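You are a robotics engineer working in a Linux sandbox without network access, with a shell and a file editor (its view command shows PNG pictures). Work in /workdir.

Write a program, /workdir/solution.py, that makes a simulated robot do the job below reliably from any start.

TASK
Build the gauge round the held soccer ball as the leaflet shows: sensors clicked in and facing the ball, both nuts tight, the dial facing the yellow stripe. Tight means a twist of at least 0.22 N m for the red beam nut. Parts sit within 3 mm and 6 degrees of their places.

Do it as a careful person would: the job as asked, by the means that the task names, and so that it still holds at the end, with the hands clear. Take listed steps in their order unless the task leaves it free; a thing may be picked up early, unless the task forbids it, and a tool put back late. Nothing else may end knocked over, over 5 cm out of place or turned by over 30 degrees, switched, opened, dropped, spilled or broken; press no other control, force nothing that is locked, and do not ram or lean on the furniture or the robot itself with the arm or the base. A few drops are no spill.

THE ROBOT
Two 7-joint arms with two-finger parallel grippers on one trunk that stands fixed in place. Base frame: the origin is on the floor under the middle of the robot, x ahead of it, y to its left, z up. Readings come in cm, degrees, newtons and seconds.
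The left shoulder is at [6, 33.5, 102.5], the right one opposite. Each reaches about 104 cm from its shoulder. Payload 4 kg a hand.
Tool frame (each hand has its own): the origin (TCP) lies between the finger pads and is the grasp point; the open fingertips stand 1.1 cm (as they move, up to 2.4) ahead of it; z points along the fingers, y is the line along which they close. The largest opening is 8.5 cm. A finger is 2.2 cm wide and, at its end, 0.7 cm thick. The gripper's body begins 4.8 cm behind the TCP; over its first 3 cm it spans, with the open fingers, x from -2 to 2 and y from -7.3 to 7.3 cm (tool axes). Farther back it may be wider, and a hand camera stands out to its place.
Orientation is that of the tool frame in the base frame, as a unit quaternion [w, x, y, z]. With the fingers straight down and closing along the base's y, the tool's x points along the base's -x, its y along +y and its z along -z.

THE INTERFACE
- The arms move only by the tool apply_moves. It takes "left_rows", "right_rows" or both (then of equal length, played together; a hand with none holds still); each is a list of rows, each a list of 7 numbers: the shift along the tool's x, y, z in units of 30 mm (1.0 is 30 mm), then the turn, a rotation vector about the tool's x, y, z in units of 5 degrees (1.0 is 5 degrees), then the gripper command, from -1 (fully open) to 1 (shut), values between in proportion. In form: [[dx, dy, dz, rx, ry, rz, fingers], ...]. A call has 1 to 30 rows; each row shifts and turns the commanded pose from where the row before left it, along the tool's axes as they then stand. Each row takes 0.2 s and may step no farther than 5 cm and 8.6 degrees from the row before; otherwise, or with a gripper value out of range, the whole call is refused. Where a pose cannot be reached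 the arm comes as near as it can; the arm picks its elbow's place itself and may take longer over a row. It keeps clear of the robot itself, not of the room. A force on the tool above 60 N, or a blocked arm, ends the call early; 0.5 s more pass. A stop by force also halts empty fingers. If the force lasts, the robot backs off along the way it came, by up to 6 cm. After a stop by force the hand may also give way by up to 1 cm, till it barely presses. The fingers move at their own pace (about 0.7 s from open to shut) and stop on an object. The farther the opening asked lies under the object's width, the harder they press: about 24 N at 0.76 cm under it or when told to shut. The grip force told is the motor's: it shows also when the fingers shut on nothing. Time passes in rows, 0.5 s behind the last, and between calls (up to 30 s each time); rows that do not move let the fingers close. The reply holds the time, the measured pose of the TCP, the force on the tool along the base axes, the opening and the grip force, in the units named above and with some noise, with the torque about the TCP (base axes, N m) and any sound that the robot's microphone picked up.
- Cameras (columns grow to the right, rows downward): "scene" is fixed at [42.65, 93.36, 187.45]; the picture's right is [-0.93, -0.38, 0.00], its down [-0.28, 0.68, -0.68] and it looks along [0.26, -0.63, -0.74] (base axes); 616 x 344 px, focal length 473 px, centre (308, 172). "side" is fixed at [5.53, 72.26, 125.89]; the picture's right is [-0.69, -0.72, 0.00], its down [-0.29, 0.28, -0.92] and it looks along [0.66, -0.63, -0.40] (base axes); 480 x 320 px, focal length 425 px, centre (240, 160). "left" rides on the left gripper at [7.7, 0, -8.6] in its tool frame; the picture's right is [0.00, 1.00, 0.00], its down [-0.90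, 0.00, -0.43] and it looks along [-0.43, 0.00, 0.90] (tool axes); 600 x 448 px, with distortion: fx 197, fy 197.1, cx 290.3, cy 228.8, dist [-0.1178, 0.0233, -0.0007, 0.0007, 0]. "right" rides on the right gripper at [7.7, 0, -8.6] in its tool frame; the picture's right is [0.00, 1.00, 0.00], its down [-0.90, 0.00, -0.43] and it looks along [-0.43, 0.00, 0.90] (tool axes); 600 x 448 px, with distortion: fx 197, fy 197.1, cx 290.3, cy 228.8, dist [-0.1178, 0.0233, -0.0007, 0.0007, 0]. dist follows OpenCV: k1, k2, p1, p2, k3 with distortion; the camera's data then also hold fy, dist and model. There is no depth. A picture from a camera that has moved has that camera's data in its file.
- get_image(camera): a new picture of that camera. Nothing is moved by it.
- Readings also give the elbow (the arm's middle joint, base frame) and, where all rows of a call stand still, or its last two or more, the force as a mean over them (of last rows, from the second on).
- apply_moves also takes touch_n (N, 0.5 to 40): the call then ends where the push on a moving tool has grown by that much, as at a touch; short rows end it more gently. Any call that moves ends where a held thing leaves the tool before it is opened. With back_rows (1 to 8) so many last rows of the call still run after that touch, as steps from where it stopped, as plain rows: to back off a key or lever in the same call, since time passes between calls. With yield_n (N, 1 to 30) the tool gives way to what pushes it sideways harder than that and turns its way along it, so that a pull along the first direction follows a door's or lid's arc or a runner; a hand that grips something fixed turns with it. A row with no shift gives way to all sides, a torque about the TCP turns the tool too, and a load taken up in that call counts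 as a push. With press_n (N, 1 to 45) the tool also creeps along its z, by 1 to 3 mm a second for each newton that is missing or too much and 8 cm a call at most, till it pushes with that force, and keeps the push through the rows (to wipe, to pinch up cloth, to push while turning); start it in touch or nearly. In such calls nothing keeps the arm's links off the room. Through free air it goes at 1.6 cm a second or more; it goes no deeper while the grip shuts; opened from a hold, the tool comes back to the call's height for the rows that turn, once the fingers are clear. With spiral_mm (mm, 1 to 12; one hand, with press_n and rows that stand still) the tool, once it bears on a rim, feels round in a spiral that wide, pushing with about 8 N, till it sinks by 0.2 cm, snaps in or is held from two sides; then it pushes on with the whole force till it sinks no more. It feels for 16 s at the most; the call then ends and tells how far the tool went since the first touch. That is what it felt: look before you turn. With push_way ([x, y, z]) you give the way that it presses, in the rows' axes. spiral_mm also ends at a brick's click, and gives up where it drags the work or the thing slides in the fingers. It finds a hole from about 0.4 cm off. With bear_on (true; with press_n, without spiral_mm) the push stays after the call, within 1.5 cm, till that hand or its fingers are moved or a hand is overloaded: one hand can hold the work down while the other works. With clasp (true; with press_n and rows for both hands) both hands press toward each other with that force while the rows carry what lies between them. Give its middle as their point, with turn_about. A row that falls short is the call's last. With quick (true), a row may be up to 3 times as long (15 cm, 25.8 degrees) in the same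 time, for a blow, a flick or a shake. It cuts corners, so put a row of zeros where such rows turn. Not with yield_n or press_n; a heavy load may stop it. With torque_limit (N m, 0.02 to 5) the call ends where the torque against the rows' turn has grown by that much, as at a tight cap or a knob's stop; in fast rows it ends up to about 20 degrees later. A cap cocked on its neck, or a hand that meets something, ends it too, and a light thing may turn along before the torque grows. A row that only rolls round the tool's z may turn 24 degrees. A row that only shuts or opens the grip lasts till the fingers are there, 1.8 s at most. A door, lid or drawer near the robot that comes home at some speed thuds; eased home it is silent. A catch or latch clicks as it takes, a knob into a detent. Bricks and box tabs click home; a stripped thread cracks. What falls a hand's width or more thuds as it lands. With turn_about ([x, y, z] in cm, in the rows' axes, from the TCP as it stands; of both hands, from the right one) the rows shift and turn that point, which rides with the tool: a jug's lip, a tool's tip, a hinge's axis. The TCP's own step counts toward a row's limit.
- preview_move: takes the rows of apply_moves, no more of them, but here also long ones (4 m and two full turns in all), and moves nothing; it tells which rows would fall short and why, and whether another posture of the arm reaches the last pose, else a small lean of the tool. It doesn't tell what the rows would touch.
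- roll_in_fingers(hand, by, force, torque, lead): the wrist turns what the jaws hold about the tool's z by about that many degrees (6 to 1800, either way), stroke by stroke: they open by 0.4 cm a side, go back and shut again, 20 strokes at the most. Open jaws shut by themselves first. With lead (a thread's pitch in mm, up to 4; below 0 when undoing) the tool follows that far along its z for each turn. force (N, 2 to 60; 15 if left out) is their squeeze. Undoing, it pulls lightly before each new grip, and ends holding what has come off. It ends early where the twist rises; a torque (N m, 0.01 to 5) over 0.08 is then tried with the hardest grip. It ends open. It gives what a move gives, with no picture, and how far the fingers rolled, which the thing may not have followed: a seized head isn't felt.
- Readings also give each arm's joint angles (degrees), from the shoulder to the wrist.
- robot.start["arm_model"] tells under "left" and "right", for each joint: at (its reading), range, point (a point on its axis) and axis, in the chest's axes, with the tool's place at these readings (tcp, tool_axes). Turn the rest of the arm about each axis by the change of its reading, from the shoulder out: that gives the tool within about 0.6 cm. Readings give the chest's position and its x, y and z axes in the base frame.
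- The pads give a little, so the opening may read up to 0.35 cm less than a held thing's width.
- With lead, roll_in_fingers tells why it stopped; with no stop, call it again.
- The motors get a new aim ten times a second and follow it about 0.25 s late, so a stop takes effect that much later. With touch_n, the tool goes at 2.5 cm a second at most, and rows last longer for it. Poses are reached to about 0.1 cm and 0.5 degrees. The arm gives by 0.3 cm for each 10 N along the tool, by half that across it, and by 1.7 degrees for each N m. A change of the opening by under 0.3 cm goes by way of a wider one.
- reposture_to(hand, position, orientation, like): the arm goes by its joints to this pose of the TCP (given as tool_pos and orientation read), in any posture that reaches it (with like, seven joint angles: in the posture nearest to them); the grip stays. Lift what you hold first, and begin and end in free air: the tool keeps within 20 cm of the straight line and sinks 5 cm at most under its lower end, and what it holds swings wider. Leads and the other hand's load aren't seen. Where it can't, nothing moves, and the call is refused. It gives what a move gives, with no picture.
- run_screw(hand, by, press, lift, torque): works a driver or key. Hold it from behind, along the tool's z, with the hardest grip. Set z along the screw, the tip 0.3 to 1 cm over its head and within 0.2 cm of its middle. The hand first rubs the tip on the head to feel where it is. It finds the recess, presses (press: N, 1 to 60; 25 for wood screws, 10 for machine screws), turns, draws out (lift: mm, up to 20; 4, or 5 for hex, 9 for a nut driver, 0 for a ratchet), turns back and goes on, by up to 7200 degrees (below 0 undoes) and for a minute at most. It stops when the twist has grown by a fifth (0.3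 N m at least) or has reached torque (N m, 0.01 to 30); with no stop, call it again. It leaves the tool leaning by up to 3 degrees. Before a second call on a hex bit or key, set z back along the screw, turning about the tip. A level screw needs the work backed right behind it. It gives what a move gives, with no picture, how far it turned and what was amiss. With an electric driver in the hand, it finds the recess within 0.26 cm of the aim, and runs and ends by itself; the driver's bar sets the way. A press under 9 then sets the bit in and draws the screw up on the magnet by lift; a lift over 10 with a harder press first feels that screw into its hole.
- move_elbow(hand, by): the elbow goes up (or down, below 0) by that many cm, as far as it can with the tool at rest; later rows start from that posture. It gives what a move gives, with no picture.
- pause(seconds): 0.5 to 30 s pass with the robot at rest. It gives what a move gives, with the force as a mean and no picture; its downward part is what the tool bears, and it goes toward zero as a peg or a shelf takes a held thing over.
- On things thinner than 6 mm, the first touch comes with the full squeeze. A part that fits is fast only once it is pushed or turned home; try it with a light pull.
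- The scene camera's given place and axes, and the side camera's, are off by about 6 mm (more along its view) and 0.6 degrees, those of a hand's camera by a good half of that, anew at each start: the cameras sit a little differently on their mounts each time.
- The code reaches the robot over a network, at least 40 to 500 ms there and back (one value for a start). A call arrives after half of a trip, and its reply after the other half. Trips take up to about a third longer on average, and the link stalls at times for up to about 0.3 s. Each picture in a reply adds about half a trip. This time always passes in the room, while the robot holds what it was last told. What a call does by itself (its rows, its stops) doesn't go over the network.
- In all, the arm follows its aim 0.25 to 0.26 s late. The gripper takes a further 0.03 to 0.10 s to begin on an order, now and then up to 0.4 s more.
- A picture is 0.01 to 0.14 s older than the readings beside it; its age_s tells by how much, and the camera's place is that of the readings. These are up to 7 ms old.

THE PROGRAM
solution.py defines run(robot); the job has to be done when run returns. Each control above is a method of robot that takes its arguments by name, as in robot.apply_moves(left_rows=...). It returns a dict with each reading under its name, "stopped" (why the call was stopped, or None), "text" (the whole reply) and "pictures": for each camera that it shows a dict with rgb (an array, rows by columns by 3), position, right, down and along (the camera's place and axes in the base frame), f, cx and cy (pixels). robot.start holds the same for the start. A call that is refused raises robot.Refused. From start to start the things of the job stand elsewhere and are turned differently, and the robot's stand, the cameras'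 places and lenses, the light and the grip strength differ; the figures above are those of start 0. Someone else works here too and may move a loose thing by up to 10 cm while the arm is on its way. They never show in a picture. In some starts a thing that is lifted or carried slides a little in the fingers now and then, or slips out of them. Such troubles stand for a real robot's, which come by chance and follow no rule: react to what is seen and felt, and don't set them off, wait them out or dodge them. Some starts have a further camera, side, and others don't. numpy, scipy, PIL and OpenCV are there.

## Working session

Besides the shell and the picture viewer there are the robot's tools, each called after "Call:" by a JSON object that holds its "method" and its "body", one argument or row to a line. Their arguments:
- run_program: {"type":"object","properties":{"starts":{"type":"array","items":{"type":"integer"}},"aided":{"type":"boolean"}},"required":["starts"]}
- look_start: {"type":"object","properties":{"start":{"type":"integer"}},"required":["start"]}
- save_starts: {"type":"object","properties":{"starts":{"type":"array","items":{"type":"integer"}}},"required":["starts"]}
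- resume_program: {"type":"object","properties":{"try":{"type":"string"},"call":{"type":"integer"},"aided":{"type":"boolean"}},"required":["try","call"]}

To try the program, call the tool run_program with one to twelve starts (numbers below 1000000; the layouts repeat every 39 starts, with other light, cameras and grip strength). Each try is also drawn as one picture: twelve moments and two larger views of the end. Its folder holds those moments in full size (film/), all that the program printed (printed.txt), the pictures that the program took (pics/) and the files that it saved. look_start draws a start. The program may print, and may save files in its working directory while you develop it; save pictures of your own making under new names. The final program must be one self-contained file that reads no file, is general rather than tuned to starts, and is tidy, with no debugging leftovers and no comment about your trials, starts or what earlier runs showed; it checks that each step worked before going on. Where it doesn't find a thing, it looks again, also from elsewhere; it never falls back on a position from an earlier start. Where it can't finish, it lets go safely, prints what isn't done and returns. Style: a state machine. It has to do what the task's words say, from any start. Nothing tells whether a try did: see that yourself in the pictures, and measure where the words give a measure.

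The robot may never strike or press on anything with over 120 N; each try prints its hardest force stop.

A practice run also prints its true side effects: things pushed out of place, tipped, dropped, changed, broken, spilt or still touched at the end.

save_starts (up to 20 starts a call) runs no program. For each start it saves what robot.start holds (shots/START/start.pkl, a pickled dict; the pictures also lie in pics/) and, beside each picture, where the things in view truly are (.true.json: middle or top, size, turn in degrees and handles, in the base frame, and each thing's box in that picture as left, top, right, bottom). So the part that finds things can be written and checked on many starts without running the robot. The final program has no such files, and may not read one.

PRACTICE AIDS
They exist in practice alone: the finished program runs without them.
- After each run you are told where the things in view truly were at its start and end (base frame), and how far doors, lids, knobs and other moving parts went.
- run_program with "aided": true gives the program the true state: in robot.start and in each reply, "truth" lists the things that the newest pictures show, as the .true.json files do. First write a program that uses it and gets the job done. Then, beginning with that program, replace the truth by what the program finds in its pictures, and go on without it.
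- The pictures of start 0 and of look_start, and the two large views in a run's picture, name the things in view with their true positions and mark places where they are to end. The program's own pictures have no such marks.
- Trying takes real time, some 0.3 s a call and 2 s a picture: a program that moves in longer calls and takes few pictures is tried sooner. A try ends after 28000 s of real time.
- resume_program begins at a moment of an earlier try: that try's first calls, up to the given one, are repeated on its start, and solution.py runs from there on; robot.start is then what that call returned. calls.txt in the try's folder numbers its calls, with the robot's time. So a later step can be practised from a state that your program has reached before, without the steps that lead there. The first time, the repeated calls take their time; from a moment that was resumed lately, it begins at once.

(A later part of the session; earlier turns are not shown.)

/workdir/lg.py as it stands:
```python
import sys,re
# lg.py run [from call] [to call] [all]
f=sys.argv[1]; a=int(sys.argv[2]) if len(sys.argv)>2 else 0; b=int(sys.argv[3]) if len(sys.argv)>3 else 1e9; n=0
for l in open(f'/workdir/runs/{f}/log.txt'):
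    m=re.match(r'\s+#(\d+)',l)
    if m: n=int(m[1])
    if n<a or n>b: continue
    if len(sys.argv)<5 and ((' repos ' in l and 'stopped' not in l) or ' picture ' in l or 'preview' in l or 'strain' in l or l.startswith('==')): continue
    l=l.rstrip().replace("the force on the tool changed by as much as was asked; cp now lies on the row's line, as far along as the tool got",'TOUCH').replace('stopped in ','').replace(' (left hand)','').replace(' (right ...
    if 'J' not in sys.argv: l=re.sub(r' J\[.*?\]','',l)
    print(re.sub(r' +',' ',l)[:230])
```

```bash
cd /workdir && python3 lg.py 019_start0 382 466 | cut -c1-190
```

```text
 #382 t1037.6 r apply10 p[ 58.04 -32.96 83.95] F[-0.4 0.4 0.8] T[0.01 -0.01 0.02] w5.23/0.0
 match approach [-0.03 -0. -0. ][ 0. 0. -0.] sup 1.00 n 52 sc 0.75 ERR [0. 0.03 0.01] tilt 0/0
 #384 t1042.8 r apply5 {touch_n: 6} p[ 55.7 -29.58 77.08] F[0.6 -0.7 0.2] T[0.02 0.02 -0.03] w5.23/0.1
 match alone [ 0.04 -0.05 -0. ][-0. 0. -0.] sup 0.96 n 50 sc 0.78 ERR [ 0.04 -0.02 0.01] tilt 0/0
 match between [ 0.03 -0.04 0. ][ 0. -0. 0.] sup 0.98 n 102 sc 0.85 ERR [ 0.03 -0.01 0.02] tilt 0/0
 #386 t1044.8 r apply1 {touch_n: 6} p[ 55.86 -29.57 77.15] F[0.4 -0.8 0.0] T[0.07 0.01 -0.03] w5.23/0.0
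 #387 t1046.1 r apply1 p[ 55.86 -29.55 77.16] F[0.21 -0.18 0.15] T[0.02 0.01 -0.02] w3.28/23.9
 #388 t1052.7 r apply29 p[ 71.7 -27.39 110.55] F[0.1 0.4 -0.8] T[0.03 0.03 0.01] w3.28/23.8
 match hold [-0.04 -0.01 -0.01][0. 0.2 0. ] sup 0.93 n 41 sc 0.68 ERR [0.06 0.05 0.03] tilt 1/1 prior [0.08 0.07 0.04]
 #390 t1054.6 r apply1 p[ 71.6 -27.45 110.57] F[0.2 0.1 -0.7] T[-0.02 0.0 0.04] w3.28/23.8
 #391 t1055.6 r apply1 p[ 71.62 -27.42 110.45] F[0.4 0.5 0.6] T[0.01 0.0 0.02] w3.28/23.8
 #392 t1056.7 r apply1 p[ 71.57 -27.57 110.47] F[-0.2 0.7 -0.2] T[-0.01 -0.01 -0.02] w3.28/24.2
 #393 t1060.0 r apply19 {touch_n: 5} p[ 71.54 -27.65 108.49] F[-0.5 -0.9 -0.5] T[0.03 -0.03 0.0] w3.28/24.3 row 13: TOUCH
height 0.75
 #394 t1065.1 r apply21 {torque_limit: 0.25 press_n: 5} p[ 71.46 -27.02 108.43] F[0.7 -0.7 5.7] T[-0.17 -0.01 -0.01] w3.28/23.6
 #395 t1069.6 r apply15 p[ 71.47 -27.59 107.71] F[-0.6 0.0 -0.6] T[-0.05 -0.01 -0.04] w5.22/0.1
 #396 t1074.9 r apply16 {torque_limit: 0.15} p[ 71.46 -26.95 107.98] F[1.2 -0.2 -0.4] T[0.09 0.0 0.03] w3.43/11.5
 nuts [([71.8 -27.3 106.2] 14.0 0)]
 #398 t1079.5 r apply15 p[ 71.47 -27.6 108.09] F[-0.1 -0.4 0.1] T[-0.01 0.0 0.0] w5.23/0.1
 #399 t1083.7 r apply16 {torque_limit: 0.15} p[ 71.43 -26.96 107.91] F[-0.5 0.0 0.7] T[0.13 -0.02 0.03] w3.3/9.8
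 #400 t1088.4 r apply15 p[ 71.47 -27.69 107.97] F[-0.4 0.1 0.4] T[-0.03 0.01 0.0] w5.24/0.1
 #401 t1093.0 r apply16 {torque_limit: 0.15} p[ 71.4 -27.03 108.11] F[0.4 -0.9 0.7] T[0.01 -0.05 0.04] w3.37/11.8
 #402 t1097.2 r apply15 p[ 71.53 -27.62 108.02] F[-0.3 0.2 0.2] T[0.02 -0.03 0.03] w5.26/0.0
 #403 t1101.5 r apply16 {torque_limit: 0.15} p[ 71.36 -27.05 108.16] F[0.6 0.1 2.5] T[0.07 -0.14 0.04] w3.26/9.5
 #404 t1105.5 r apply15 p[ 71.34 -27.65 108.08] F[1.2 -0.3 0.2] T[0.02 0.0 0.01] w5.14/0.0
 #405 t1110.0 r apply16 {torque_limit: 0.15} p[ 71.45 -27.05 108.04] F[-0.3 -0.3 -0.4] T[-0.01 0.03 0.02] w3.41/11.9
 nuts [([71.8 -27.3 106.0] -45.0 0)]
 #407 t1114.6 r apply15 p[ 71.43 -27.64 108.08] F[0.3 0.6 0.4] T[0.03 -0.01 0.0] w5.22/0.0
 #408 t1119.1 r apply16 {torque_limit: 0.15} p[ 71.51 -27. 107.99] F[-0.8 0.7 -0.1] T[0.01 0.04 0.03] w3.28/9.4
 #409 t1123.9 r apply15 p[ 71.59 -27.62 108. ] F[0.3 1.3 -1.2] T[-0.02 0.01 0.02] w5.16/0.0
 #410 t1127.4 r apply16 {torque_limit: 0.15} p[ 71.37 -27.44 107.98] F[-0.1 -1.8 0.9] T[-0.02 0.05 0.02] w3.41/11.5 row 9: the torque grew by the amount asked
 #411 t1129.8 r apply6 p[ 71.57 -27.66 108.05] F[-0.2 -0.4 -0.6] T[0.03 0.0 -0.01] w5.23/0.1
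 #412 t1132.1 r apply2 p[ 71.54 -27.68 108. ] F[-0.1 -1.5 0.2] T[-0.02 0.0 0.04] w3.38/23.3
 #413 t1133.5 r apply3 p[ 71.5 -27.7 107.97] F[0.59 0.04 -0.08] T[0.03 -0.06 0.03] w3.38/23.6
tighten 3 twist 0.03
 #414 t1135.0 r apply3 p[ 71.52 -27.69 107.97] F[0.27 -0.15 -0.17] T[-0.01 -0.01 0.03] w3.38/24.1
tighten 6 twist 0.03
 #415 t1136.5 r apply3 p[ 71.47 -27.67 107.97] F[0.84 -0.56 -0.07] T[-0.01 -0.05 0.02] w3.38/23.8
tighten 9 twist 0.02
 #416 t1137.9 r apply3 p[ 71.41 -27.62 107.98] F[0.81 -0.79 0.02] T[-0.02 0.04 0.01] w3.38/23.9
tighten 12 twist 0.01
 #417 t1139.3 r apply3 p[ 71.4 -27.64 107.98] F[0.79 -0.17 -1.33] T[0.01 -0.08 0.04] w3.38/23.7
tighten 15 twist 0.04
 #418 t1141.0 r apply3 p[ 71.42 -27.66 108.05] F[-0.1 1.2 0.2] T[-0.02 -0.02 -0.02] w5.16/0.1
 #419 t1146.0 r apply16 {torque_limit: 0.15} p[ 71.56 -27.04 108.03] F[-1.2 -0.2 0.5] T[0.01 0.1 0.05] w3.38/10.9
 #420 t1150.2 r apply15 p[ 71.52 -27.72 108.15] F[0.1 -0.1 0.1] T[-0.01 0.02 0.03] w5.19/0.1
 #421 t1155.3 r apply16 {torque_limit: 0.15} p[ 71.45 -27.01 108. ] F[0.2 -0.5 0.1] T[0.04 0.01 0.05] w3.38/11.4
 nuts [([71.7 -27.3 105.9] -52.0 0)]
 #423 t1160.6 r apply15 p[ 71.5 -27.71 107.93] F[0.3 0.4 0.0] T[0.03 0.01 0.02] w5.21/0.1
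 #424 t1164.9 r apply16 {torque_limit: 0.15} p[ 71.39 -27.05 108.05] F[1.1 0.6 1.4] T[0.02 -0.07 0.01] w3.37/11.7
 #425 t1168.9 r apply15 p[ 71.49 -27.74 108.02] F[0.3 0.0 -0.2] T[0.03 -0.03 -0.02] w5.21/0.0
 #426 t1174.5 r apply16 {torque_limit: 0.15} p[ 71.36 -26.97 108.07] F[1.3 -0.1 0.4] T[0.02 -0.02 -0.01] w3.37/11.4
 #427 t1178.7 r apply15 p[ 71.38 -27.57 108.08] F[-0.5 -0.3 0.2] T[0.02 0.04 0.01] w5.21/0.0
 #428 t1183.2 r apply16 {torque_limit: 0.15} p[ 71.47 -26.97 108.02] F[-1.2 1.1 0.4] T[0.09 0.02 -0.02] w3.37/11.5
 #429 t1187.8 r apply15 p[ 71.53 -27.68 108.07] F[0.5 -0.6 -0.5] T[0.03 -0.01 0.01] w5.18/0.1
 #430 t1192.0 r apply16 {torque_limit: 0.15} p[ 71.46 -27.01 108.04] F[0.4 -0.4 1.4] T[-0.03 -0.03 0.01] w3.4/11.6
 nuts [([71.7 -27.3 105.8] -110.0 0)]
 #432 t1196.6 r apply15 p[ 71.46 -27.59 107.93] F[0.7 0.5 0.5] T[-0.1 0.03 -0.05] w5.26/0.1
 #433 t1201.7 r apply16 {torque_limit: 0.15} p[ 71.44 -27.09 108.06] F[0.1 0.2 -2.0] T[0.11 -0.05 0.02] w3.31/9.0
 #434 t1206.6 r apply15 p[ 71.46 -27.6 108.19] F[0.0 0.4 -0.3] T[0.0 -0.02 0.01] w5.15/0.1
 #435 t1211.2 r apply16 {torque_limit: 0.15} p[ 71.47 -27.04 108.02] F[1.2 0.7 1.0] T[0.13 -0.08 0.03] w3.38/11.7
 #436 t1215.2 r apply15 p[ 71.36 -27.67 108.01] F[-0.8 0.4 0.5] T[-0.04 -0.02 0.02] w5.26/0.0
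 #437 t1219.9 r apply16 {torque_limit: 0.15} p[ 71.59 -27.08 107.94] F[-0.3 -0.7 1.4] T[0.04 0.0 0.06] w3.27/8.5
 #438 t1223.9 r apply15 p[ 71.46 -27.72 107.96] F[-0.2 0.1 -1.1] T[0.04 -0.04 0.0] w5.15/0.2
 #439 t1228.4 r apply16 {torque_limit: 0.15} p[ 71.52 -26.94 108.04] F[0.0 -1.0 -0.6] T[-0.05 0.0 0.02] w3.39/11.7
 nuts [([71.7 -27.1 105.6] -166.0 0)]
 #441 t1233.0 r apply15 p[ 71.55 -27.56 108.15] F[0.1 -0.3 -0.2] T[0.05 -0.01 0.01] w5.24/0.1
 #442 t1238.0 r apply16 {torque_limit: 0.15} p[ 71.45 -27.12 107.98] F[1.5 1.9 0.4] T[0.18 -0.11 -0.01] w3.28/9.2
 #443 t1243.0 r apply15 p[ 71.43 -27.72 107.96] F[0.1 -0.6 0.6] T[0.0 -0.03 0.02] w5.17/0.0
 #444 t1247.4 r apply16 {torque_limit: 0.15} p[ 71.4 -27.02 108.04] F[1.1 0.0 -0.1] T[0.13 -0.11 0.0] w3.4/11.5
 #445 t1251.5 r apply15 p[ 71.51 -27.69 108.07] F[0.2 -1.1 -0.4] T[-0.01 -0.03 0.0] w5.24/0.1
 #446 t1256.5 r apply16 {torque_limit: 0.15} p[ 71.42 -27.1 107.99] F[0.4 1.3 -1.7] T[0.13 -0.09 0.03] w3.29/9.2
 #447 t1261.3 r apply15 p[ 71.42 -27.58 108.05] F[-0.1 -0.5 0.1] T[0.03 -0.02 -0.01] w5.23/0.0
 #448 t1263.9 r apply16 {torque_limit: 0.15} p[ 71.48 -27.65 108.07] F[-0.2 1.4 0.5] T[0.02 0.02 -0.1] w3.4/11.5 row 7: the torque grew by the amount asked
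 nuts [([71.9 -27.4 105.5] -140.0 0)]
 #450 t1266.4 r apply4 p[ 71.59 -27.61 108.06] F[-0.2 1.0 0.8] T[-0.01 0.01 -0.02] w5.19/0.1
 #451 t1267.9 r apply2 p[ 71.59 -27.63 107.97] F[0.6 0.1 0.0] T[-0.01 0.0 0.02] w3.34/23.8
 #452 t1269.4 r apply3 p[ 71.51 -27.64 107.97] F[0.89 1.39 0.29] T[0.01 -0.04 0.11] w3.34/24.0
tighten 3 twist 0.11
 #453 t1270.8 r apply3 p[ 71.5 -27.65 107.96] F[0.74 0.82 0.45] T[0.04 0.02 0.09] w3.34/23.9
tighten 6 twist 0.09
 #454 t1272.2 r apply3 p[ 71.47 -27.64 107.97] F[0.52 -0.59 0.16] T[0.01 0.01 0.11] w3.34/23.3
tighten 9 twist 0.11
 #455 t1273.7 r apply3 p[ 71.45 -27.62 107.95] F[0.56 -0.34 -0.28] T[-0.01 -0.03 0.2] w3.28/23.5
tighten 12 twist 0.20
 #456 t1275.2 r apply3 p[ 71.44 -27.61 107.95] F[0.44 -0.56 0.4] T[0.04 0.01 0.16] w3.28/23.0
tighten 15 twist 0.16
 #457 t1276.6 r apply3 p[ 71.43 -27.6 107.94] F[0.6 -0.9 0.38] T[0.06 -0.03 0.24] w3.28/23.9
tighten 18 twist 0.24
 #458 t1278.1 r apply3 p[ 71.44 -27.56 107.95] F[0.86 -0.46 0.21] T[-0.09 -0.01 0.25] w3.28/23.9
tighten 21 twist 0.25
 #459 t1280.3 r apply3 p[ 71.39 -27.53 107.95] F[1.05 -0.64 -0.29] T[-0.07 0.0 0.28] w3.28/23.6
tighten 24 twist 0.29
 #460 t1281.7 r apply3 p[ 71.34 -27.54 107.95] F[2.98 -1.06 -0.1] T[0.02 -0.01 0.31] w3.28/23.3
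tighten 27 twist 0.32
 #461 t1283.2 r apply3 p[ 71.38 -27.51 107.96] F[1.76 -0.71 0.08] T[0.15 0.09 0.34] w3.28/23.8
tighten 30 twist 0.35
 #462 t1284.6 r apply3 p[ 71.39 -27.47 107.97] F[1.96 -0.58 -0.49] T[0.04 -0.05 0.43] w3.32/23.8
tighten 33 twist 0.44
 #463 t1286.9 r apply6 p[ 71.37 -27.61 108.1 ] F[-0.4 0.3 1.0] T[-0.03 0.0 0.0] w5.22/0.1
 #464 t1288.7 r apply1 p[ 71.43 -27.72 108. ] F[0.09 -0.2 0.19] T[0.01 0.0 0.0] w5.22/0.0
 #465 t1290.5 r apply5 p[ 69.53 -31.27 114.9 ] F[1.4 -0.1 -0.9] T[0.04 0.02 0.04] w5.22/0.1
 match inspect [-0.06 -0.02 0.02][ 1.4 1.2 -0. ] sup 0.96 n 50 sc 0.75 ERR [-0.04 0.03 0.01] tilt 0/2
plan True 0 left 7.09 0.00 p[54.3 11.6 76.9] yaw94 pitch40 camup 5.20 -> p[ 71.3 7.4 107.5] yaw30 pitch40 camup 5.20
```

```bash
cd /workdir && python3 lg.py 019_start0 583 624 | cut -c1-200; grep -h "match inspect" runs/019_start*/log.txt | cut -c1-150 | awk 'NR%2==0' | head -30
```

```text
 #583 t1628.0 l apply11 p[ 42.11 38.09 107.97] F[-0.6 0.3 -0.3] T[-0.05 -0.02 -0.01] w5.26/0.0
 #584 t1629.2 r apply1 p[ 42.04 -41.75 107.99] F[0.06 0.08 0.07] T[-0.01 -0.01 0.02] w4.47/0.1
 #586 t1636.1 r apply15 p[53.12 1.86 81.15] F[0.4 0.5 0.6] T[-0.03 0.01 -0.04] w4.47/0.0
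 posture off [ 53. 68. -20. 70. 73. 90. -143.] [ 63. 66. 1. 70. 57. 79. -137.]
 match approach [ 0.08 -0.02 0. ][0. 0. 0.] sup 0.83 n 57 sc 0.63 ERR [ 0.15 0.03 -0. ] tilt 0/0
 #588 t1641.5 r apply6 {touch_n: 6} p[58.04 -2.83 77.12] F[-0.1 -0.5 0.6] T[-0.01 0.03 0.01] w4.47/0.0
 match alone [-0.02 0.03 0. ][ 0. -0. -0.] sup 0.79 n 42 sc 0.52 ERR [ 0.13 0.05 -0. ] tilt 0/0
 match between [-0.01 0.02 0. ][0. 0. 0.] sup 0.76 n 93 sc 0.64 ERR [ 0.14 0.04 -0. ] tilt 0/0
 #590 t1643.2 r apply1 {touch_n: 6} p[57.99 -2.78 77.33] F[-0.4 0.0 0.5] T[-0.02 -0.02 -0.01] w4.47/0.0
 #591 t1644.7 r apply1 p[58. -2.8 77.35] F[0.06 -0.2 0.29] T[0.0 0.01 0.01] w2.56/23.6
 #592 t1649.5 r apply20 p[ 70.92 -8.91 109.48] F[-0.3 -0.2 -1.8] T[-0.07 -0.03 0.01] w2.56/23.6
 match hold [ 0.04 0.01 -0.19][-0. -0.6 -0. ] sup 0.84 n 32 sc 0.37 ERR [0.03 0.11 0.16] tilt 0/1 prior [ 0.16 -0. 0.05]
 #594 t1651.4 r apply1 p[ 70.89 -8.84 109.54] F[0.9 -1.2 -0.8] T[0.01 0.03 -0.04] w2.56/24.0
 #595 t1652.5 r apply1 p[ 70.9 -8.85 109.42] F[0.9 0.0 -0.3] T[-0.01 -0.02 -0.02] w2.56/23.5
 #596 t1653.6 r apply1 p[ 70.88 -8.75 109.39] F[-0.7 -0.6 0.1] T[0.0 0.01 0.04] w2.56/24.1
 #597 t1657.6 r apply19 {touch_n: 5} p[ 70.9 -8.83 106.77] F[0.5 0.5 1.1] T[0.01 -0.01 0.0] w2.56/23.6 row 16: TOUCH
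height 0.22
 #598 t1658.9 r apply1 p[ 70.9 -8.82 106.76] F[0.07 -0.25 0.03] T[-0.01 0.0 -0.01] w4.38/0.0
 #599 t1660.5 r apply4 p[ 65.9 -3.85 110.75] F[-0.9 -0.5 -0.3] T[-0.02 -0.06 0.0] w4.38/0.0
 match inspect [0.08 0.06 0.01][-1.1 -0.3 0. ] sup 0.85 n 39 sc 0.51 ERR [ 0.13 -0. 0.01] tilt 0/1
plan True 0 right 3.91 0.02 p[ 56.8 -50. 83.4] yaw-3 pitch30 camup 7.40 -> p[ 71.4 -9.8 110.7] yaw-0 pitch30 camup 7.40
 #601 t1665.8 r apply1 p[ 65.93 -3.88 110.76] F[-0.08 0.03 0.11] T[0.02 0.05 0.02] w7.36/0.0
 #603 t1672.4 r apply14 p[ 52.86 -49.82 90.17] F[1.1 0.2 -0.1] T[-0.03 0.01 0.03] w7.36/0.1
 posture off [-57. 27. -40. 119. 33. 13. -10.] [-61. 30. -47. 118. 47. 15. -23.]
 match approach [0.04 0.15 0. ][ 0. 0. -0.7] sup 0.80 n 43 sc 0.39 ERR [0.01 0.04 0.12] tilt 1/0
 #605 t1677.7 r apply5 {touch_n: 6} p[ 56.89 -49.74 83.4 ] F[-0.6 0.3 0.4] T[-0.01 0.02 0.02] w7.36/0.2
 match alone [ 0.01 -0.06 -0. ][ 0. -0. 0.2] sup 0.50 n 30 sc 0.22 ERR [ 0.01 -0.02 0.12] tilt 1/0
 match between [ 0. -0.05 0. ][ 0. -0. 0.2] sup 0.60 n 68 sc 0.34 ERR [ 0.01 -0.01 0.13] tilt 1/0
 #607 t1679.5 r apply1 {touch_n: 6} p[ 56.78 -49.93 83.33] F[-0.2 0.6 -1.0] T[-0.02 0.02 0.0] w7.36/0.1
 #608 t1681.4 r apply1 p[ 56.78 -49.92 83.35] F[0.09 -0.24 0.26] T[0.01 -0.03 0.01] w5.57/24.1
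 #609 t1688.5 r apply27 p[ 71.26 -9.9 115.88] F[-0.1 0.8 -1.1] T[-0.02 -0.02 0.04] w5.57/23.1
 match hold [-0.03 0.01 -0.11][ 0.1 -0.3 0. ] sup 0.76 n 34 sc 0.03 ERR [ 0.12 -0.02 0.15] tilt 1/0 prior [ 0.21 -0.01 0.07]
 match hold [ 0.01 0.01 -0.16][ 0.1 -0.4 0. ] sup 0.76 n 34 sc 0.03 ERR [ 0.12 -0.02 0.21] tilt 1/0 prior [ 0.21 -0.01 0.07]
 #611 t1690.5 r apply1 p[ 71.27 -9.88 115.86] F[-0.5 -0.2 -1.6] T[0.0 0.03 -0.02] w5.57/23.1
 #612 t1691.5 r apply1 p[ 71.27 -9.87 115.84] F[-0.6 -0.3 -1.2] T[0.05 0.02 0.03] w5.57/23.9
 #613 t1692.6 r apply1 p[ 71.27 -9.87 115.84] F[0.7 0.0 -1.4] T[0.05 0.01 -0.02] w5.57/24.0
 #614 t1699.1 r apply26 {touch_n: 5} p[ 71.3 -9.79 109.9 ] F[0.5 0.1 0.2] T[-0.04 0.02 0.0] w5.57/23.1 row 26: TOUCH
height -0.82
 #615 t1700.4 r apply1 p[ 71.3 -9.79 109.9 ] F[-0.14 0.02 -0.01] T[-0.03 0.0 0.01] w7.4/0.0
 #616 t1702.4 r apply5 p[ 67.28 -9.77 116.88] F[0.0 0.8 0.7] T[0.0 0.03 -0.01] w7.4/0.2
 match inspect [-0.17 -0.04 -0.09][-1.3 0.1 -0.4] sup 0.61 n 33 sc 0.31 ERR [-0.12 -0.03 0.8 ] tilt 0/1
SETBACK it is not to be seen where it was left
 #618 t1704.5 r apply1 p[ 67.29 -9.77 116.86] F[0.11 0.05 -0.2] T[0.0 0.02 0.0] w8.48/0.0
 #620 t1708.2 r apply8 p[49.67 -9.6 92.18] F[0.3 0.0 0.3] T[-0.05 0.01 -0.03] w8.48/0.0
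 #623 t1711.1 r apply5 p[ 55.98 -26.91 89.23] F[0.6 -0.2 0.2] T[-0.02 0.01 0.01] w8.48/0.1
 found dial [ 71.9 -9.8 107.9] lean 0 yaw -0 sup 0.00 n 0 sc 0.00 true [71.8 -9.8 107.0] tilt 0
 found dial [ 52.2 -21.2 81.7] lean 0 yaw -15 sup 0.32 n 28 sc 0.16 true [71.8 -9.8 107.0] tilt 0
 found dial [ 50.6 -21.8 83.4] lean 13 yaw -1 sup 0.38 n 34 sc 0.20 true [71.8 -9.8 107.0] tilt 0
 found dial [ 52.2 -21.2 81.7] lean 0 yaw -15 sup 0.32 n 28 sc 0.16 true [71.8 -9.8 107.0] tilt 0
  match inspect [-0.18  0.02 -0.05][-0.  -0.1  0. ] sup 0.91 n 137 sc 0.37 ERR [-0.11  0.06 -0.05] tilt 0/0
  match inspect [-0.07 -0.06 -0.03][ 0.1 -0.5  0.2] sup 0.88 n 88 sc 0.61 ERR [ 0.01 -0.02 -0.03] tilt 0/1
  match inspect [ 0.04  0.14 -0.  ][-0.  -0.   0.2] sup 0.92 n 151 sc 0.72 ERR [ 0.03  0.04 -0.  ] tilt 0/0
  match inspect [0.12 0.02 0.  ][-0. -0.  0.] sup 0.94 n 170 sc 0.72 ERR [0.1  0.02 0.  ] tilt 0/0
  match inspect [ 0.1   0.01 -0.  ][-0.  -0.   0.2] sup 0.94 n 170 sc 0.72 ERR [ 0.09  0.01 -0.  ] tilt 0/0
  match inspect [-0.14 -0.02  0.  ][-0.  -0.   0.5] sup 0.94 n 169 sc 0.72 ERR [ 0.05 -0.01  0.  ] tilt 0/0
  match inspect [ 0.03 -1.09  0.09][ 1.9 -8.7 -0.1] sup 0.71 n 17 sc 0.34 ERR [ 0.11 -1.04  0.19] tilt 2/9
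  match inspect [0.01 0.03 0.08][ 0.1  0.  -0.2] sup 0.91 n 164 sc 0.53 ERR [0.06 0.08 0.07] tilt 0/0
  match inspect [-0.03  0.03 -0.05][-0.6  0.1  0. ] sup 0.93 n 43 sc 0.74 ERR [ 0.05  0.08 -0.05] tilt 0/1
  match inspect [-0.17 -0.04 -0.09][-1.3  0.1 -0.4] sup 0.61 n 33 sc 0.31 ERR [-0.12 -0.03  0.8 ] tilt 0/1
  match inspect [-0.01  0.26 -0.06][ 0. -0. -0.] sup 0.93 n 137 sc 0.30 ERR [-0.1   0.12 -0.08] tilt 0/0
  match inspect [ 0.22 -0.24  0.  ][ 0.   0.  -0.6] sup 0.85 n 78 sc 0.79 ERR [-0.08 -0.04  0.  ] tilt 0/0
  match inspect [-0.08  0.07 -0.  ][ 0.   0.  -0.7] sup 0.86 n 127 sc 0.68 ERR [-0.14 -0.03 -0.  ] tilt 0/0
  match inspect [-0.12 -0.07 -0.12][-0.  -0.2  0.1] sup 0.97 n 133 sc 0.38 ERR [-0.25 -0.02 -0.11] tilt 0/0
  match inspect [0.06 0.04 0.  ][-0. -0.  0.] sup 0.97 n 141 sc 0.84 ERR [-0.04  0.04  0.  ] tilt 0/0
  match inspect [ 0.01  0.   -0.  ][-0.   0.   0.4] sup 0.79 n 147 sc 0.72 ERR [-0.15  0.11 -0.  ] tilt 0/0
  match inspect [0.06 0.16 0.  ][ 0.2 -0.   0.1] sup 0.83 n 129 sc 0.29 ERR [0.16 0.14 0.01] tilt 0/0
  match inspect [-0.06  0.04  0.01][ 0.4 -0.3 -0.1] sup 0.86 n 81 sc 0.57 ERR [-0.07  0.02  0.02] tilt 0/0
  match inspect [-0.25 -0.06 -0.21][-0.2 -0.2  0.1] sup 0.95 n 140 sc 0.34 ERR [-0.38 -0.09 -0.2 ] tilt 0/0
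  match inspect [-0.04  0.1  -0.02][ 0.4 -0.9  1.3] sup 0.97 n 92 sc 0.59 ERR [-0.17  0.07 -0.01] tilt 0/1
  match inspect [ 0.11 -0.05  0.  ][ 0.   0.  -0.4] sup 0.80 n 150 sc 0.70 ERR [-0.16  0.06  0.  ] tilt 0/0
  match inspect [-0.16 -0.04 -0.12][ 0.1 -0.2  0. ] sup 0.97 n 121 sc 0.40 ERR [-0.17 -0.13 -0.09] tilt 0/0
  match inspect [-0.07 -0.06  0.07][0.5 0.1 0.7] sup 0.84 n 87 sc 0.60 ERR [-0.07 -0.15  0.1 ] tilt 0/0
  match inspect [-0.26 -0.03 -0.12][ 0.1 -0.1  0.2] sup 0.95 n 144 sc 0.34 ERR [-0.23 -0.11 -0.08] tilt 0/0
  match inspect [-0.06 -0.06  0.02][ 0.4 -0.9 -0.3] sup 0.90 n 89 sc 0.60 ERR [-0.02 -0.13  0.06] tilt 0/1
  match inspect [ 0.11 -0.12  0.  ][0.  0.  0.3] sup 0.95 n 140 sc 0.68 ERR [ 0.1  -0.08  0.  ] tilt 0/0
  match inspect [ 0.05 -0.04  0.  ][-0.  -0.   0.3] sup 0.93 n 167 sc 0.73 ERR [-0.07 -0.04  0.  ] tilt 0/0
  match inspect [-0.   -0.13 -0.15][-7.8  1.   0.7] sup 0.97 n 28 sc 0.32 ERR [ 0.03 -0.34 -0.01] tilt 2/8
  match inspect [-0.04  0.06  0.18][0.3 0.  0.1] sup 0.92 n 168 sc 0.53 ERR [-0.01  0.09  0.21] tilt 0/0
  match inspect [-0.04  0.01 -0.  ][ 0. -0.  0.] sup 1.00 n 40 sc 0.71 ERR [ 0.06 -0.09 -0.  ] tilt 0/0
```

```bash
cd /workdir && cat sm.py dbg.py; python3 sm.py /tmp/a.png 019_start0:602:DIAL 019_start0:606:DIAL 019_start0:610:DIAL 019_start0:617:DIAL; cat src/c_vision.py | sed -n 1,140p
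```

```text
# sm.py out run:n[:kind] ... : overlays of logged matches
import sys
from dev import *
ims=[];labs=[]
for a in sys.argv[2:]:
    run,n,*k=a.split(':'); n=int(n); v=load_view(run,n)
    K=globals()[(k[0] if k else v.d['tag'].split('/')[0].split()[-1]).upper()]
    m=pickle.load(open(f'runs/{run}/m{n:04d}.pkl','rb'))
    ims.append(show(v,K,m['pose'],size=420,pad=45)); labs.append(a+' '+v.d['tag'])
sheet(ims,min(3,len(ims)),sys.argv[1],labels=labs)
import sys,glob; sys.path.insert(0,'/workdir')
import solution as S
from solution import *
class R:
    class Refused(Exception): pass
DEV.robot=R()
def load(pat,i=-1):
    fs=sorted(glob.glob(pat),key=lambda f:int(f.split('-')[-2])); return Upk(open(fs[i],'rb')).load()


# --------------------------------------------------------------------------- pictures

GRID = 3    # masks are worked out for every third pixel


def camera_pose(picture):
    pose = np.eye(4)
    axes = np.array([picture["right"], picture["down"], picture["along"]], float).T
    pose[:3, :3] = Rotation.from_matrix(axes).as_matrix()
    pose[:3, 3] = picture["position"]
    return pose


def read_pixels(image, pixels):
    """The image's values at pixel places of any array shape (rows, columns, 2)."""
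    pixels = pixels.astype(np.float32)
    return cv2.remap(image, pixels[..., 0], pixels[..., 1], cv2.INTER_LINEAR, borderMode=cv2.BORDER_REPLICATE)


class View:
    """A hand camera's picture, with the tool's pose and opening when it was taken."""

    def __init__(self, picture, lens, opening):
        self.lens, self.opening = lens, opening
        self.tool = camera_pose(picture) @ inverse(lens.given)
        self.smooth = cv2.GaussianBlur(np.asarray(picture["rgb"], np.float32), (0, 0), 0.6)
        self.gripper = Solids(gripper_boxes(opening))
        self.maps = {}

    @property
    def camera(self):
        return self.tool @ self.lens.mount

    def project(self, points):
        """Pixels of points in the base frame, and which of them fall in the picture."""
        return self.lens.project(carry(inverse(self.camera), points))

    def in_plain_sight(self, points, blockers=None, ball=None):
        """Which points are in the picture and behind neither gripper, blockers nor ball."""
        eye = self.camera[:3, 3]
        seen = self.project(points)[1]
        seen &= ~self.gripper.hide(carry(inverse(self.tool), points), self.lens.mount[:3, 3], 0.12)
        if blockers is not None:
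            seen &= ~blockers.hide(points, eye, 0.0)
        if ball is not None:
            way = eye - points
            share = np.clip(((ball - points) * way).sum(1) / (way * way).sum(1), 0, 1)
            seen &= np.linalg.norm(points + way * share[:, None] - ball, axis=1) > BALL_RADIUS + 0.2
        return seen

    def on_level(self, pixels, height):
        """Where the rays through pixels come down to a height."""
        rays = self.lens.rays(pixels) @ self.camera[:3, :3].T
        eye = self.camera[:3, 3]
        return eye + rays * ((height - eye[2]) / np.minimum(rays[:, 2], -1e-3))[:, None]

    def open_pixels(self, boxes=(), ball=None):
        """1 where a pixel shows neither the gripper nor one of the boxes nor the ball."""
        hidden = self.lens.gripper_mask(round(self.opening, 1)).copy()
        rays, eye = self.lens.grid @ self.camera[:3, :3].T, self.camera[:3, 3]
        for solid in boxes:
            way = solid[0][:3, 3] - eye
            near = rays @ way > math.sqrt(max(way @ way - solid[1] @ solid[1], 0))
            hidden[near] |= Solids([solid]).hide(eye + 200 * rays[near], eye, 0.0)
        if ball is not None:
            hidden |= rays @ (ball - eye) > math.sqrt(max((ball - eye) @ (ball - eye) - BALL_RADIUS ** 2, 0))
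        hidden = hidden.reshape(-1, len(range(1, self.lens.size[0], GRID))).astype(np.uint8)
        hidden = cv2.dilate(cv2.resize(hidden, None, fx=GRID, fy=GRID, interpolation=cv2.INTER_NEAREST), np.ones((3, 3)))
        shown = np.zeros(self.smooth.shape[:2], np.float32)
        height, width = np.minimum(shown.shape, hidden.shape) - 3
        shown[3:height, 3:width] = 1 - hidden[3:height, 3:width]
        return shown

    def tints(self):
        """Per pixel: log brightness, redness and yellowness."""
        logs = np.log(cv2.GaussianBlur(self.smooth, (0, 0), 0.67) + 6)
        return np.dstack([logs.mean(2), logs[..., 0] - logs[..., 1], logs[..., 1] - logs[..., 2]])

    def likeness(self, colour):
        """Per pixel, from 0 to 1, how well it matches a colour, judged against the bench's wood."""
        if colour not in self.maps:
            light, red, yellow = np.moveaxis(self.tints() - self.lens.wood, 2, 0)
            self.maps[colour] = COLOURS[colour](light, red, yellow).astype(np.float32)
        return self.maps[colour]


COLOURS = {
    "blue": lambda light, red, yellow: ramp(-red - yellow, 0.75, 1.15),
    "orange": lambda light, red, yellow: ramp(red, 0.15, 0.33) * ramp(yellow - 0.3 * red, -0.2, -0.02),
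    "red": lambda light, red, yellow: ramp(red, 0.12, 0.3) * ramp(0.3 * red - yellow, 0.15, 0.35),
    "yellow": lambda light, red, yellow: ramp(yellow - red, 0.12, 0.32) * ramp(-red, -0.3, -0.15),
    "grey": lambda light, red, yellow: ramp(-red - yellow, 0.2, 0.45) * ramp(red + yellow, -1.2, -0.9),
    "black": lambda light, red, yellow: ramp(-light, 0.5, 1.0),
    "pale": lambda light, red, yellow: ramp(light, -0.7, -0.3) * ramp(-red - yellow, 0.05, 0.25),
    "black or white": lambda light, red, yellow: ramp(-light, 0.5, 1.0) + ramp(light, 0.25, 0.4) * ramp(-red - yellow, 0.2, 0.4),
}


class Lens:
    """A hand camera: its optics, its place on the gripper and the colour that it gives wood."""

    def __init__(self, picture, tool):
        self.given = inverse(tool) @ camera_pose(picture)
        self.mount = self.given
        self.focal = np.array([picture["f"], picture.get("fy", picture["f"])], float)
        self.centre = np.array([picture["cx"], picture["cy"]], float)
        self.distortion = np.array(picture.get("dist", np.zeros(5)), float)
        self.size = np.array(np.shape(picture["rgb"])[1::-1])
        self.wood = None
        columns, rows = np.meshgrid(*(np.arange(1, size, GRID) for size in self.size))
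        self.grid = self.rays(np.c_[columns.ravel(), rows.ravel()])

    @functools.lru_cache(32)
    def gripper_mask(self, opening):
        """Which rays of the grid meet the camera's own gripper."""
        eye = self.mount[:3, 3]
        return Solids(gripper_boxes(opening)).hide(eye + 200 * self.grid @ self.mount[:3, :3].T, eye, 0.15)

    def rays(self, pixels):
        matrix = np.array([[self.focal[0], 0, self.centre[0]], [0, self.focal[1], self.centre[1]], [0, 0, 1]])
        flat = cv2.undistortPointsIter(pixels[:, None].astype(float), matrix, self.distortion, None, None,
                                       (cv2.TERM_CRITERIA_COUNT, 25, 0))[:, 0]
        return unit(np.c_[flat, np.ones(len(flat))])

    def project(self, points):
        k1, k2, p1, p2, k3 = self.distortion
        depth = np.maximum(points[..., 2], 0.1)
        x, y = points[..., 0] / depth, points[..., 1] / depth
        r2 = np.minimum(x * x + y * y, 9)
        gain = 1 + r2 * (k1 + r2 * (k2 + r2 * k3))
        pixels = np.stack([x * gain + 2 * p1 * x * y + p2 * (r2 + 2 * x * x),
                           y * gain + 2 * p2 * x * y + p1 * (r2 + 2 * y * y)], -1) * self.focal + self.centre
        u, v = pixels[..., 0], pixels[..., 1]
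        return pixels, (depth > 1) & (u > 5) & (v > 5) & (u < self.size[0] - 6) & (v < self.size[1] - 6)


# --------------------------------------------------------------------------- fitting edges
Traceback (most recent call last):
  File "/workdir/sm.py", line 6, in <module>
    run,n,*k=a.split(':'); n=int(n); v=load_view(run,n)
                                       ~~~~~~~~~^^^^^^^
  File "/workdir/dev.py", line 55, in load_view
    d=pickle.load(open(f'/workdir/runs/{run}/p{n:04d}.pkl','rb')); p=d['pic']; p['rgb']=cv2.imread(f'/workdir/runs/{run}/p{n:04d}.png')[...,::-1].copy()
                  ~~~~^^^^^^^^^^^^^^^^^^^^^^^^^^^^^^^^^^^^^^^^^^
FileNotFoundError: [Errno 2] No such file or directory: '/workdir/runs/019_start0/p0602.pkl'
```

View /tmp/a.png

```text
The path /tmp/a.png does not exist. Please provide a valid path.
```

```bash
cd /workdir && ls runs/019_start0/m06*; python3 sm.py /tmp/a.png 019_start0:604:DIAL 019_start0:606:DIAL 019_start0:610:DIAL 019_start0:617:DIAL; sed -n 140,250p src/c_vision.py
```

```text
runs/019_start0/m0600.pkl
runs/019_start0/m0604.pkl
runs/019_start0/m0606.pkl
runs/019_start0/m0610.pkl
runs/019_start0/m0617.pkl
runs/019_start0/m0692.pkl

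def visible_edges(shape, eye):
    """Which edge samples show from the eye, given in the shape's own axes."""
    toward = unit(eye - shape.points)
    a, b = (shape.normals_a * toward).sum(1), (shape.normals_b * toward).sum(1)
    silhouette = a * b < 0
    crease = (shape.kinds != Shape.ROUND) & (np.minimum(a, b) > 0.2)
    shown = np.flatnonzero(silhouette | crease)
    own = Solids(shape.boxes)
    touching = (own.distances(shape.points[shown]) < 0.03).sum(0)
    return shown[~own.hide(shape.points[shown], eye, -0.04) & ((touching < 2) | silhouette[shown])]


def nearest_edges(image, pixels, normals, reach):
    """Along each normal, the offset to the most telling edge within reach, and its contrast."""
    offsets = np.arange(-reach - 1.5, reach + 1.6, 0.5)
    line = pixels[:, None] + offsets[None, :, None] * normals[:, None]
    side = (normals[:, ::-1] * [-1.2, 1.2])[:, None]
    profile = sum(read_pixels(image, line + k * side) for k in (-1, 0, 1)) / 3
    slope = np.linalg.norm(profile[:, 4:] - profile[:, :-4], axis=2)
    left, middle, right = slope[:, :-2], slope[:, 1:-1], slope[:, 2:]
    places = offsets[3:-3]
    merit = np.sqrt(middle) * ((middle >= left) & (middle > right)) * np.exp(-0.5 * (places / (0.8 * reach)) ** 2)
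    best = merit.argmax(1)
    rows = np.arange(len(best))
    left, middle, right = left[rows, best], middle[rows, best], right[rows, best]
    fine = 0.25 * (left - right) / np.minimum(left - 2 * middle + right, -1e-6)
    return places[best] + np.clip(fine, -0.25, 0.25), middle * (merit[rows, best] > 0)


class Sighting:
    """One shape in one view. place(values) gives the shape's pose, mount(values) the camera's."""

    def __init__(self, view, shape, place, blockers=None, ball=None, mount=None):
        self.view, self.shape, self.place = view, shape, place
        self.blockers, self.ball = blockers, ball
        self.mount = mount or (lambda values: view.lens.mount)

    def pixels(self, values, points):
        to_camera = inverse(self.view.tool @ self.mount(values)) @ self.place(values)
        return self.view.lens.project(carry(to_camera, points))[0]

    def pick(self, values):
        pose = self.place(values)
        shown = visible_edges(self.shape, carry(inverse(pose), self.view.camera[:3, 3]))
        return shown[self.view.in_plain_sight(carry(pose, self.shape.points[shown]), self.blockers, self.ball)]

    def measure(self, values, reach):
        shown = self.pick(values)
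        self.points = self.shape.points[shown]
        self.found = self.normals = np.zeros((0, 2))
        self.weights = np.zeros(0)
        if len(shown):
            pixels = self.pixels(values, self.points)
            along = unit(self.pixels(values, self.points + 0.05 * self.shape.tangents[shown]) - pixels)
            self.normals = along[:, ::-1] * [-1, 1]
            offsets, contrast = nearest_edges(self.view.smooth, pixels, self.normals, reach)
            self.found = pixels + offsets[:, None] * self.normals
            self.weights = ramp(contrast, 4, 22)

    def misses(self, values):
        return ((self.pixels(values, self.points) - self.found) * self.normals).sum(1)

    def hits(self, values):
        """Which edge samples lie on an edge of the picture."""
        return (np.abs(self.misses(values)) < 1.0) & (self.weights > 0.15)


class PadSighting(Sighting):
    """The camera's own open fingers in one view."""

    def __init__(self, view, mount):
        super().__init__(view, PADS, lambda values: view.tool, mount=mount)

    def pick(self, values):
        return np.arange(len(PADS.points))


class Fit:
    """Moves values until the sightings' edges lie on the pictures' edges.

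    spread tells how far each value may be from zero. Afterwards, count is how many of the edge
    samples in sight lie on an edge, and support is their share.
    """

    def __init__(self, sightings, spread, values=None, reaches=(4, 3, 2, 2)):
        spread = np.asarray(spread, float)
        values = np.zeros(len(spread)) if values is None else np.array(values, float)

        def misses(at):
            return np.concatenate([sighting.misses(at) for sighting in sightings])

        for reach in reaches:
            for sighting in sightings:
                sighting.measure(values, reach)
            contrast = np.concatenate([sighting.weights for sighting in sightings])
            miss = misses(values)
            slopes = np.array([(misses(values + step) - miss) / 0.01 for step in np.eye(len(values)) * 0.01]).T
            step = np.zeros(len(values))
            for scale in (0.5, 0.35, 0.25, 0.25):
                weights = contrast / (1 + ((miss + slopes @ step) / (scale * reach)) ** 2) ** 2
                normal = slopes.T @ (slopes * weights[:, None]) + np.diag(spread ** -2)
                step = -np.linalg.solve(normal, slopes.T @ (weights * miss) + values / spread ** 2)
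            values = values + step
        hits = np.concatenate([sighting.hits(values) for sighting in sightings])
        self.values, self.count, self.samples = values, int(hits.sum()), len(hits)
        self.support = self.count / max(self.samples, 1)
```

View /tmp/a.png

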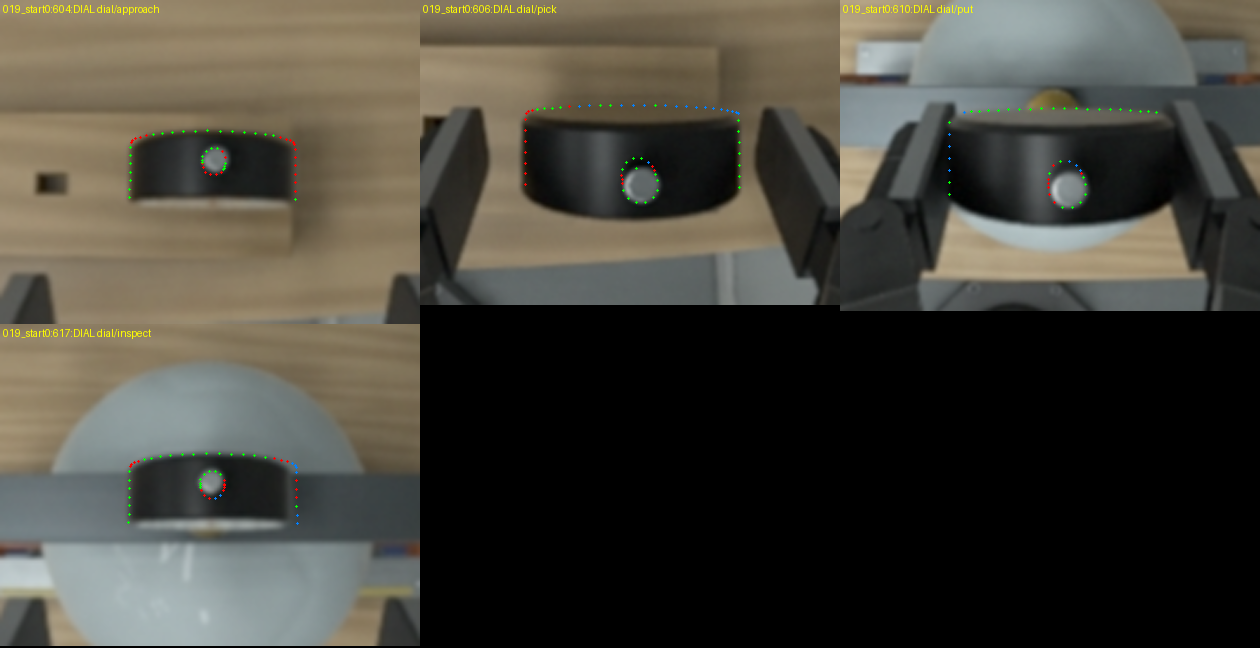

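```bash
cd /workdir && sed -n 1,233p src/a_geometry.py
```

```text
"""Builds the ball gauge round the held soccer ball, in the order of the leaflet.

Lengths are in cm, forces in N and angles in degrees unless a name says otherwise.
A pose is a 4 x 4 matrix that takes a part's or a tool's own axes to the base frame.
"""
import functools
import heapq
import itertools
import math

import cv2
import numpy as np
from scipy.spatial.transform import Rotation

cv2.setNumThreads(1)
DICE = np.random.default_rng(1)

# --------------------------------------------------------------------------- poses

UP = np.array([0.0, 0.0, 1.0])


def shift(x=0.0, y=0.0, z=0.0):
    pose = np.eye(4)
    pose[:3, 3] = x, y, z
    return pose


def turn(x=0.0, y=0.0, z=0.0):
    """The pose that turns about the rotation vector (x, y, z)."""
    pose = np.eye(4)
    pose[:3, :3] = cv2.Rodrigues(np.radians([x, y, z], dtype=float))[0]
    return pose


def nudge(six):
    """The pose for three shifts and a rotation vector."""
    pose = turn(*six[3:])
    pose[:3, 3] = six[:3]
    return pose


def inverse(pose):
    back = np.eye(4)
    back[:3, :3] = pose[:3, :3].T
    back[:3, 3] = -pose[:3, :3].T @ pose[:3, 3]
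    return back


def carry(pose, points):
    """Points under one pose, or under each of a stack of poses."""
    moved = points @ np.swapaxes(pose[..., :3, :3], -1, -2)
    return moved + (pose[:3, 3] if pose.ndim == 2 else pose[..., None, :3, 3])


def rotation_vector(pose):
    return np.degrees(Rotation.from_matrix(pose[:3, :3]).as_rotvec())


def apart(a, b):
    """The distance and the angle between two poses."""
    step = inverse(a) @ b
    return np.linalg.norm(step[:3, 3]), np.linalg.norm(rotation_vector(step))


def between(a, b, share):
    pose = a @ turn(*rotation_vector(inverse(a) @ b) * share)
    pose[:3, 3] = a[:3, 3] + (b[:3, 3] - a[:3, 3]) * share
    return pose


def raised(pose, height):
    return shift(z=height) @ pose


def moved_to(pose, place):
    return shift(*(place - pose[:3, 3])) @ pose


def lean(pose):
    """How far a pose's z axis is from upright."""
    return math.degrees(math.acos(np.clip(pose[2, 2], -1, 1)))


def aim(yaw, pitch, camera_up=True):
    """Tool axes: fingers down, swung up by pitch toward the heading yaw, closing level."""
    return turn(z=yaw) @ turn(y=-pitch) @ turn(x=180) @ turn(z=0 if camera_up else 180)


def spins(step):
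    return [turn(z=angle) for angle in range(0, 360, step)]


def ramp(value, low, high):
    return np.clip((value - low) / (high - low), 0, 1)


def unit(v):
    return v / np.maximum(np.linalg.norm(v, axis=-1, keepdims=True), 1e-9)


# --------------------------------------------------------------------------- shapes

def rectangle(x0, x1, y0, y1):
    return np.array([[x0, y0], [x1, y0], [x1, y1], [x0, y1]], float)


def square(half, x=0.0, y=0.0):
    return rectangle(x - half, x + half, y - half, y + half)


def circle(radius, x=0.0, y=0.0, sides=28):
    angle = np.arange(sides) * 2 * math.pi / sides
    radius = radius * 1.5 / (0.5 + math.cos(math.pi / sides))
    return np.c_[x + radius * np.cos(angle), y + radius * np.sin(angle)]


class Shape:
    """A body made of prisms: edge samples for the cameras and boxes for keeping clear."""

    OUTLINE, CREASE, ROUND = 0, 1, 2

    def __init__(self, spacing=0.3):
        self.spacing = spacing
        self.points = self.tangents = self.normals_a = self.normals_b = np.zeros((0, 3))
        self.kinds = np.zeros(0, int)
        self.boxes = []
        self.telltales = np.zeros((0, 4))

    def edge(self, start, end, normal_a, normal_b, kind, frame):
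        start, end = np.asarray(start, float), np.asarray(end, float)
        count = max(1, round(np.linalg.norm(end - start) / self.spacing))
        points = start + np.outer((np.arange(count) + 0.5) / count, end - start)
        self.points = np.r_[self.points, carry(frame, points)]
        for name, way in (("tangents", unit(end - start)), ("normals_a", normal_a), ("normals_b", normal_b)):
            setattr(self, name, np.r_[getattr(self, name), np.tile(frame[:3, :3] @ way, (count, 1))])
        self.kinds = np.r_[self.kinds, np.full(count, kind)]

    def prism(self, corners, bottom, top, frame=np.eye(4)):
        following = np.roll(corners, -1, axis=0)
        along = unit(following - corners)
        normals = np.c_[along[:, 1], -along[:, 0], np.zeros(len(corners))]
        upright = self.ROUND if len(corners) > 8 else self.CREASE
        for i, (a, b) in enumerate(zip(corners, following)):
            self.edge([*a, top], [*b, top], normals[i], UP, self.CREASE, frame)
            self.edge([*a, bottom], [*b, bottom], normals[i], -UP, self.CREASE, frame)
            self.edge([*a, bottom], [*a, top], normals[i], normals[i - 1], upright, frame)
        return self.bulk(corners, bottom, top, frame)

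    def bulk(self, corners, bottom, top, frame=np.eye(4)):
        """A box or cylinder that hides and blocks, with no edges to look for."""
        low, high = np.r_[corners.min(0), bottom], np.r_[corners.max(0), top]
        self.boxes.append((frame @ shift(*(low + high) / 2), (high - low) / 2, len(corners) > 8))
        return self

    def tell(self, inside, outside):
        """Points that must show the body's colour and points that must not; they tell its ends."""
        self.telltales = np.r_[np.c_[inside, np.ones(len(inside))], np.c_[outside, -np.ones(len(outside))]]
        return self

    def drop(self, unwanted):
        for name in ("points", "tangents", "normals_a", "normals_b", "kinds"):
            setattr(self, name, getattr(self, name)[~unwanted])
        return self

    def balls(self):
        """The body as balls (x, y, z, radius)."""
        balls = []
        for frame, half, _ in self.boxes:
            counts = np.ceil(half / 0.8).astype(int)
            cells = itertools.product(*[(np.arange(n) * 2 + 1 - n) / n * h for n, h in zip(counts, half)])
            balls += [[*carry(frame, np.array(cell)), 1.15 * (half / counts).min()] for cell in cells]
        return np.array(balls)

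    def outline(self, corners, height, facing=1, frame=np.eye(4)):
        """A hole's rim or a mark on a flat face."""
        for a, b in zip(corners, np.roll(corners, -1, axis=0)):
            self.edge([*a, height], [*b, height], facing * UP, facing * UP, self.OUTLINE, frame)
        return self


class Solids:
    """Boxes and cylinders in one frame."""

    def __init__(self, boxes):
        self.middles = np.array([pose[:3, 3] for pose, _, _ in boxes]).reshape(-1, 3)
        self.axes = np.array([pose[:3, :3] for pose, _, _ in boxes]).reshape(-1, 3, 3)
        self.halves = np.array([half for _, half, _ in boxes]).reshape(-1, 3)
        self.rounds = np.array([is_round for _, _, is_round in boxes], bool)

    def local(self, points):
        return (points[None] - self.middles[:, None]) @ self.axes

    def distances(self, points):
        """For each solid and point, how far the point lies outside it."""
        out = np.abs(self.local(points))
        rim = np.hypot(out[self.rounds, :, 0], out[self.rounds, :, 1])
        out[self.rounds, :, 0], out[self.rounds, :, 1] = rim, 0
        out -= self.halves[:, None]
        inside = np.minimum(np.maximum(np.maximum(out[..., 0], out[..., 1]), out[..., 2]), 0)
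        np.maximum(out, 0, out=out)
        return np.sqrt(np.einsum("ijk,ijk->ij", out, out)) + inside

    def hide(self, points, eye, grow):
        """Which points have one of the solids between them and the eye."""
        start = self.local(points)
        way = self.local(eye[None]) - start + 1e-9
        half = np.maximum(self.halves[:, None] + grow, 1e-3)
        one, other = (-half - start) / way, (half - start) / way
        enter, leave = np.minimum(one, other).max(-1), np.maximum(one, other).min(-1)
        if self.rounds.any():
            p, d, radius = start[self.rounds, :, :2], way[self.rounds, :, :2], half[self.rounds, :, 0]
            a, b = (d * d).sum(-1), (p * d).sum(-1)
            root = np.sqrt(np.maximum(b * b - a * ((p * p).sum(-1) - radius ** 2), 0))
            enter[self.rounds] = np.maximum(enter[self.rounds], (-b - root) / a)
            leave[self.rounds] = np.minimum(leave[self.rounds], (-b + root) / a)
        return (np.maximum(enter, 0) < np.minimum(leave, 1)).any(0)


def placed(pose, boxes):
    return [(pose @ frame, half, is_round) for frame, half, is_round in boxes]


def bar(start, end, thickness, width):
    """A box between two points of the tool's y-z plane, width wide along the tool's x."""
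    (y0, z0), (y1, z1) = start, end
    frame = shift(0, (y0 + y1) / 2, (z0 + z1) / 2) @ turn(x=math.degrees(math.atan2(y0 - y1, z1 - z0)))
    return frame, np.array([width, thickness, math.hypot(y1 - y0, z1 - z0)]) / 2, False


def box(x0, x1, y0, y1, z0, z1, is_round=False):
    low, high = np.array([x0, y0, z0], float), np.array([x1, y1, z1], float)
    return shift(*(low + high) / 2), (high - low) / 2, is_round
```

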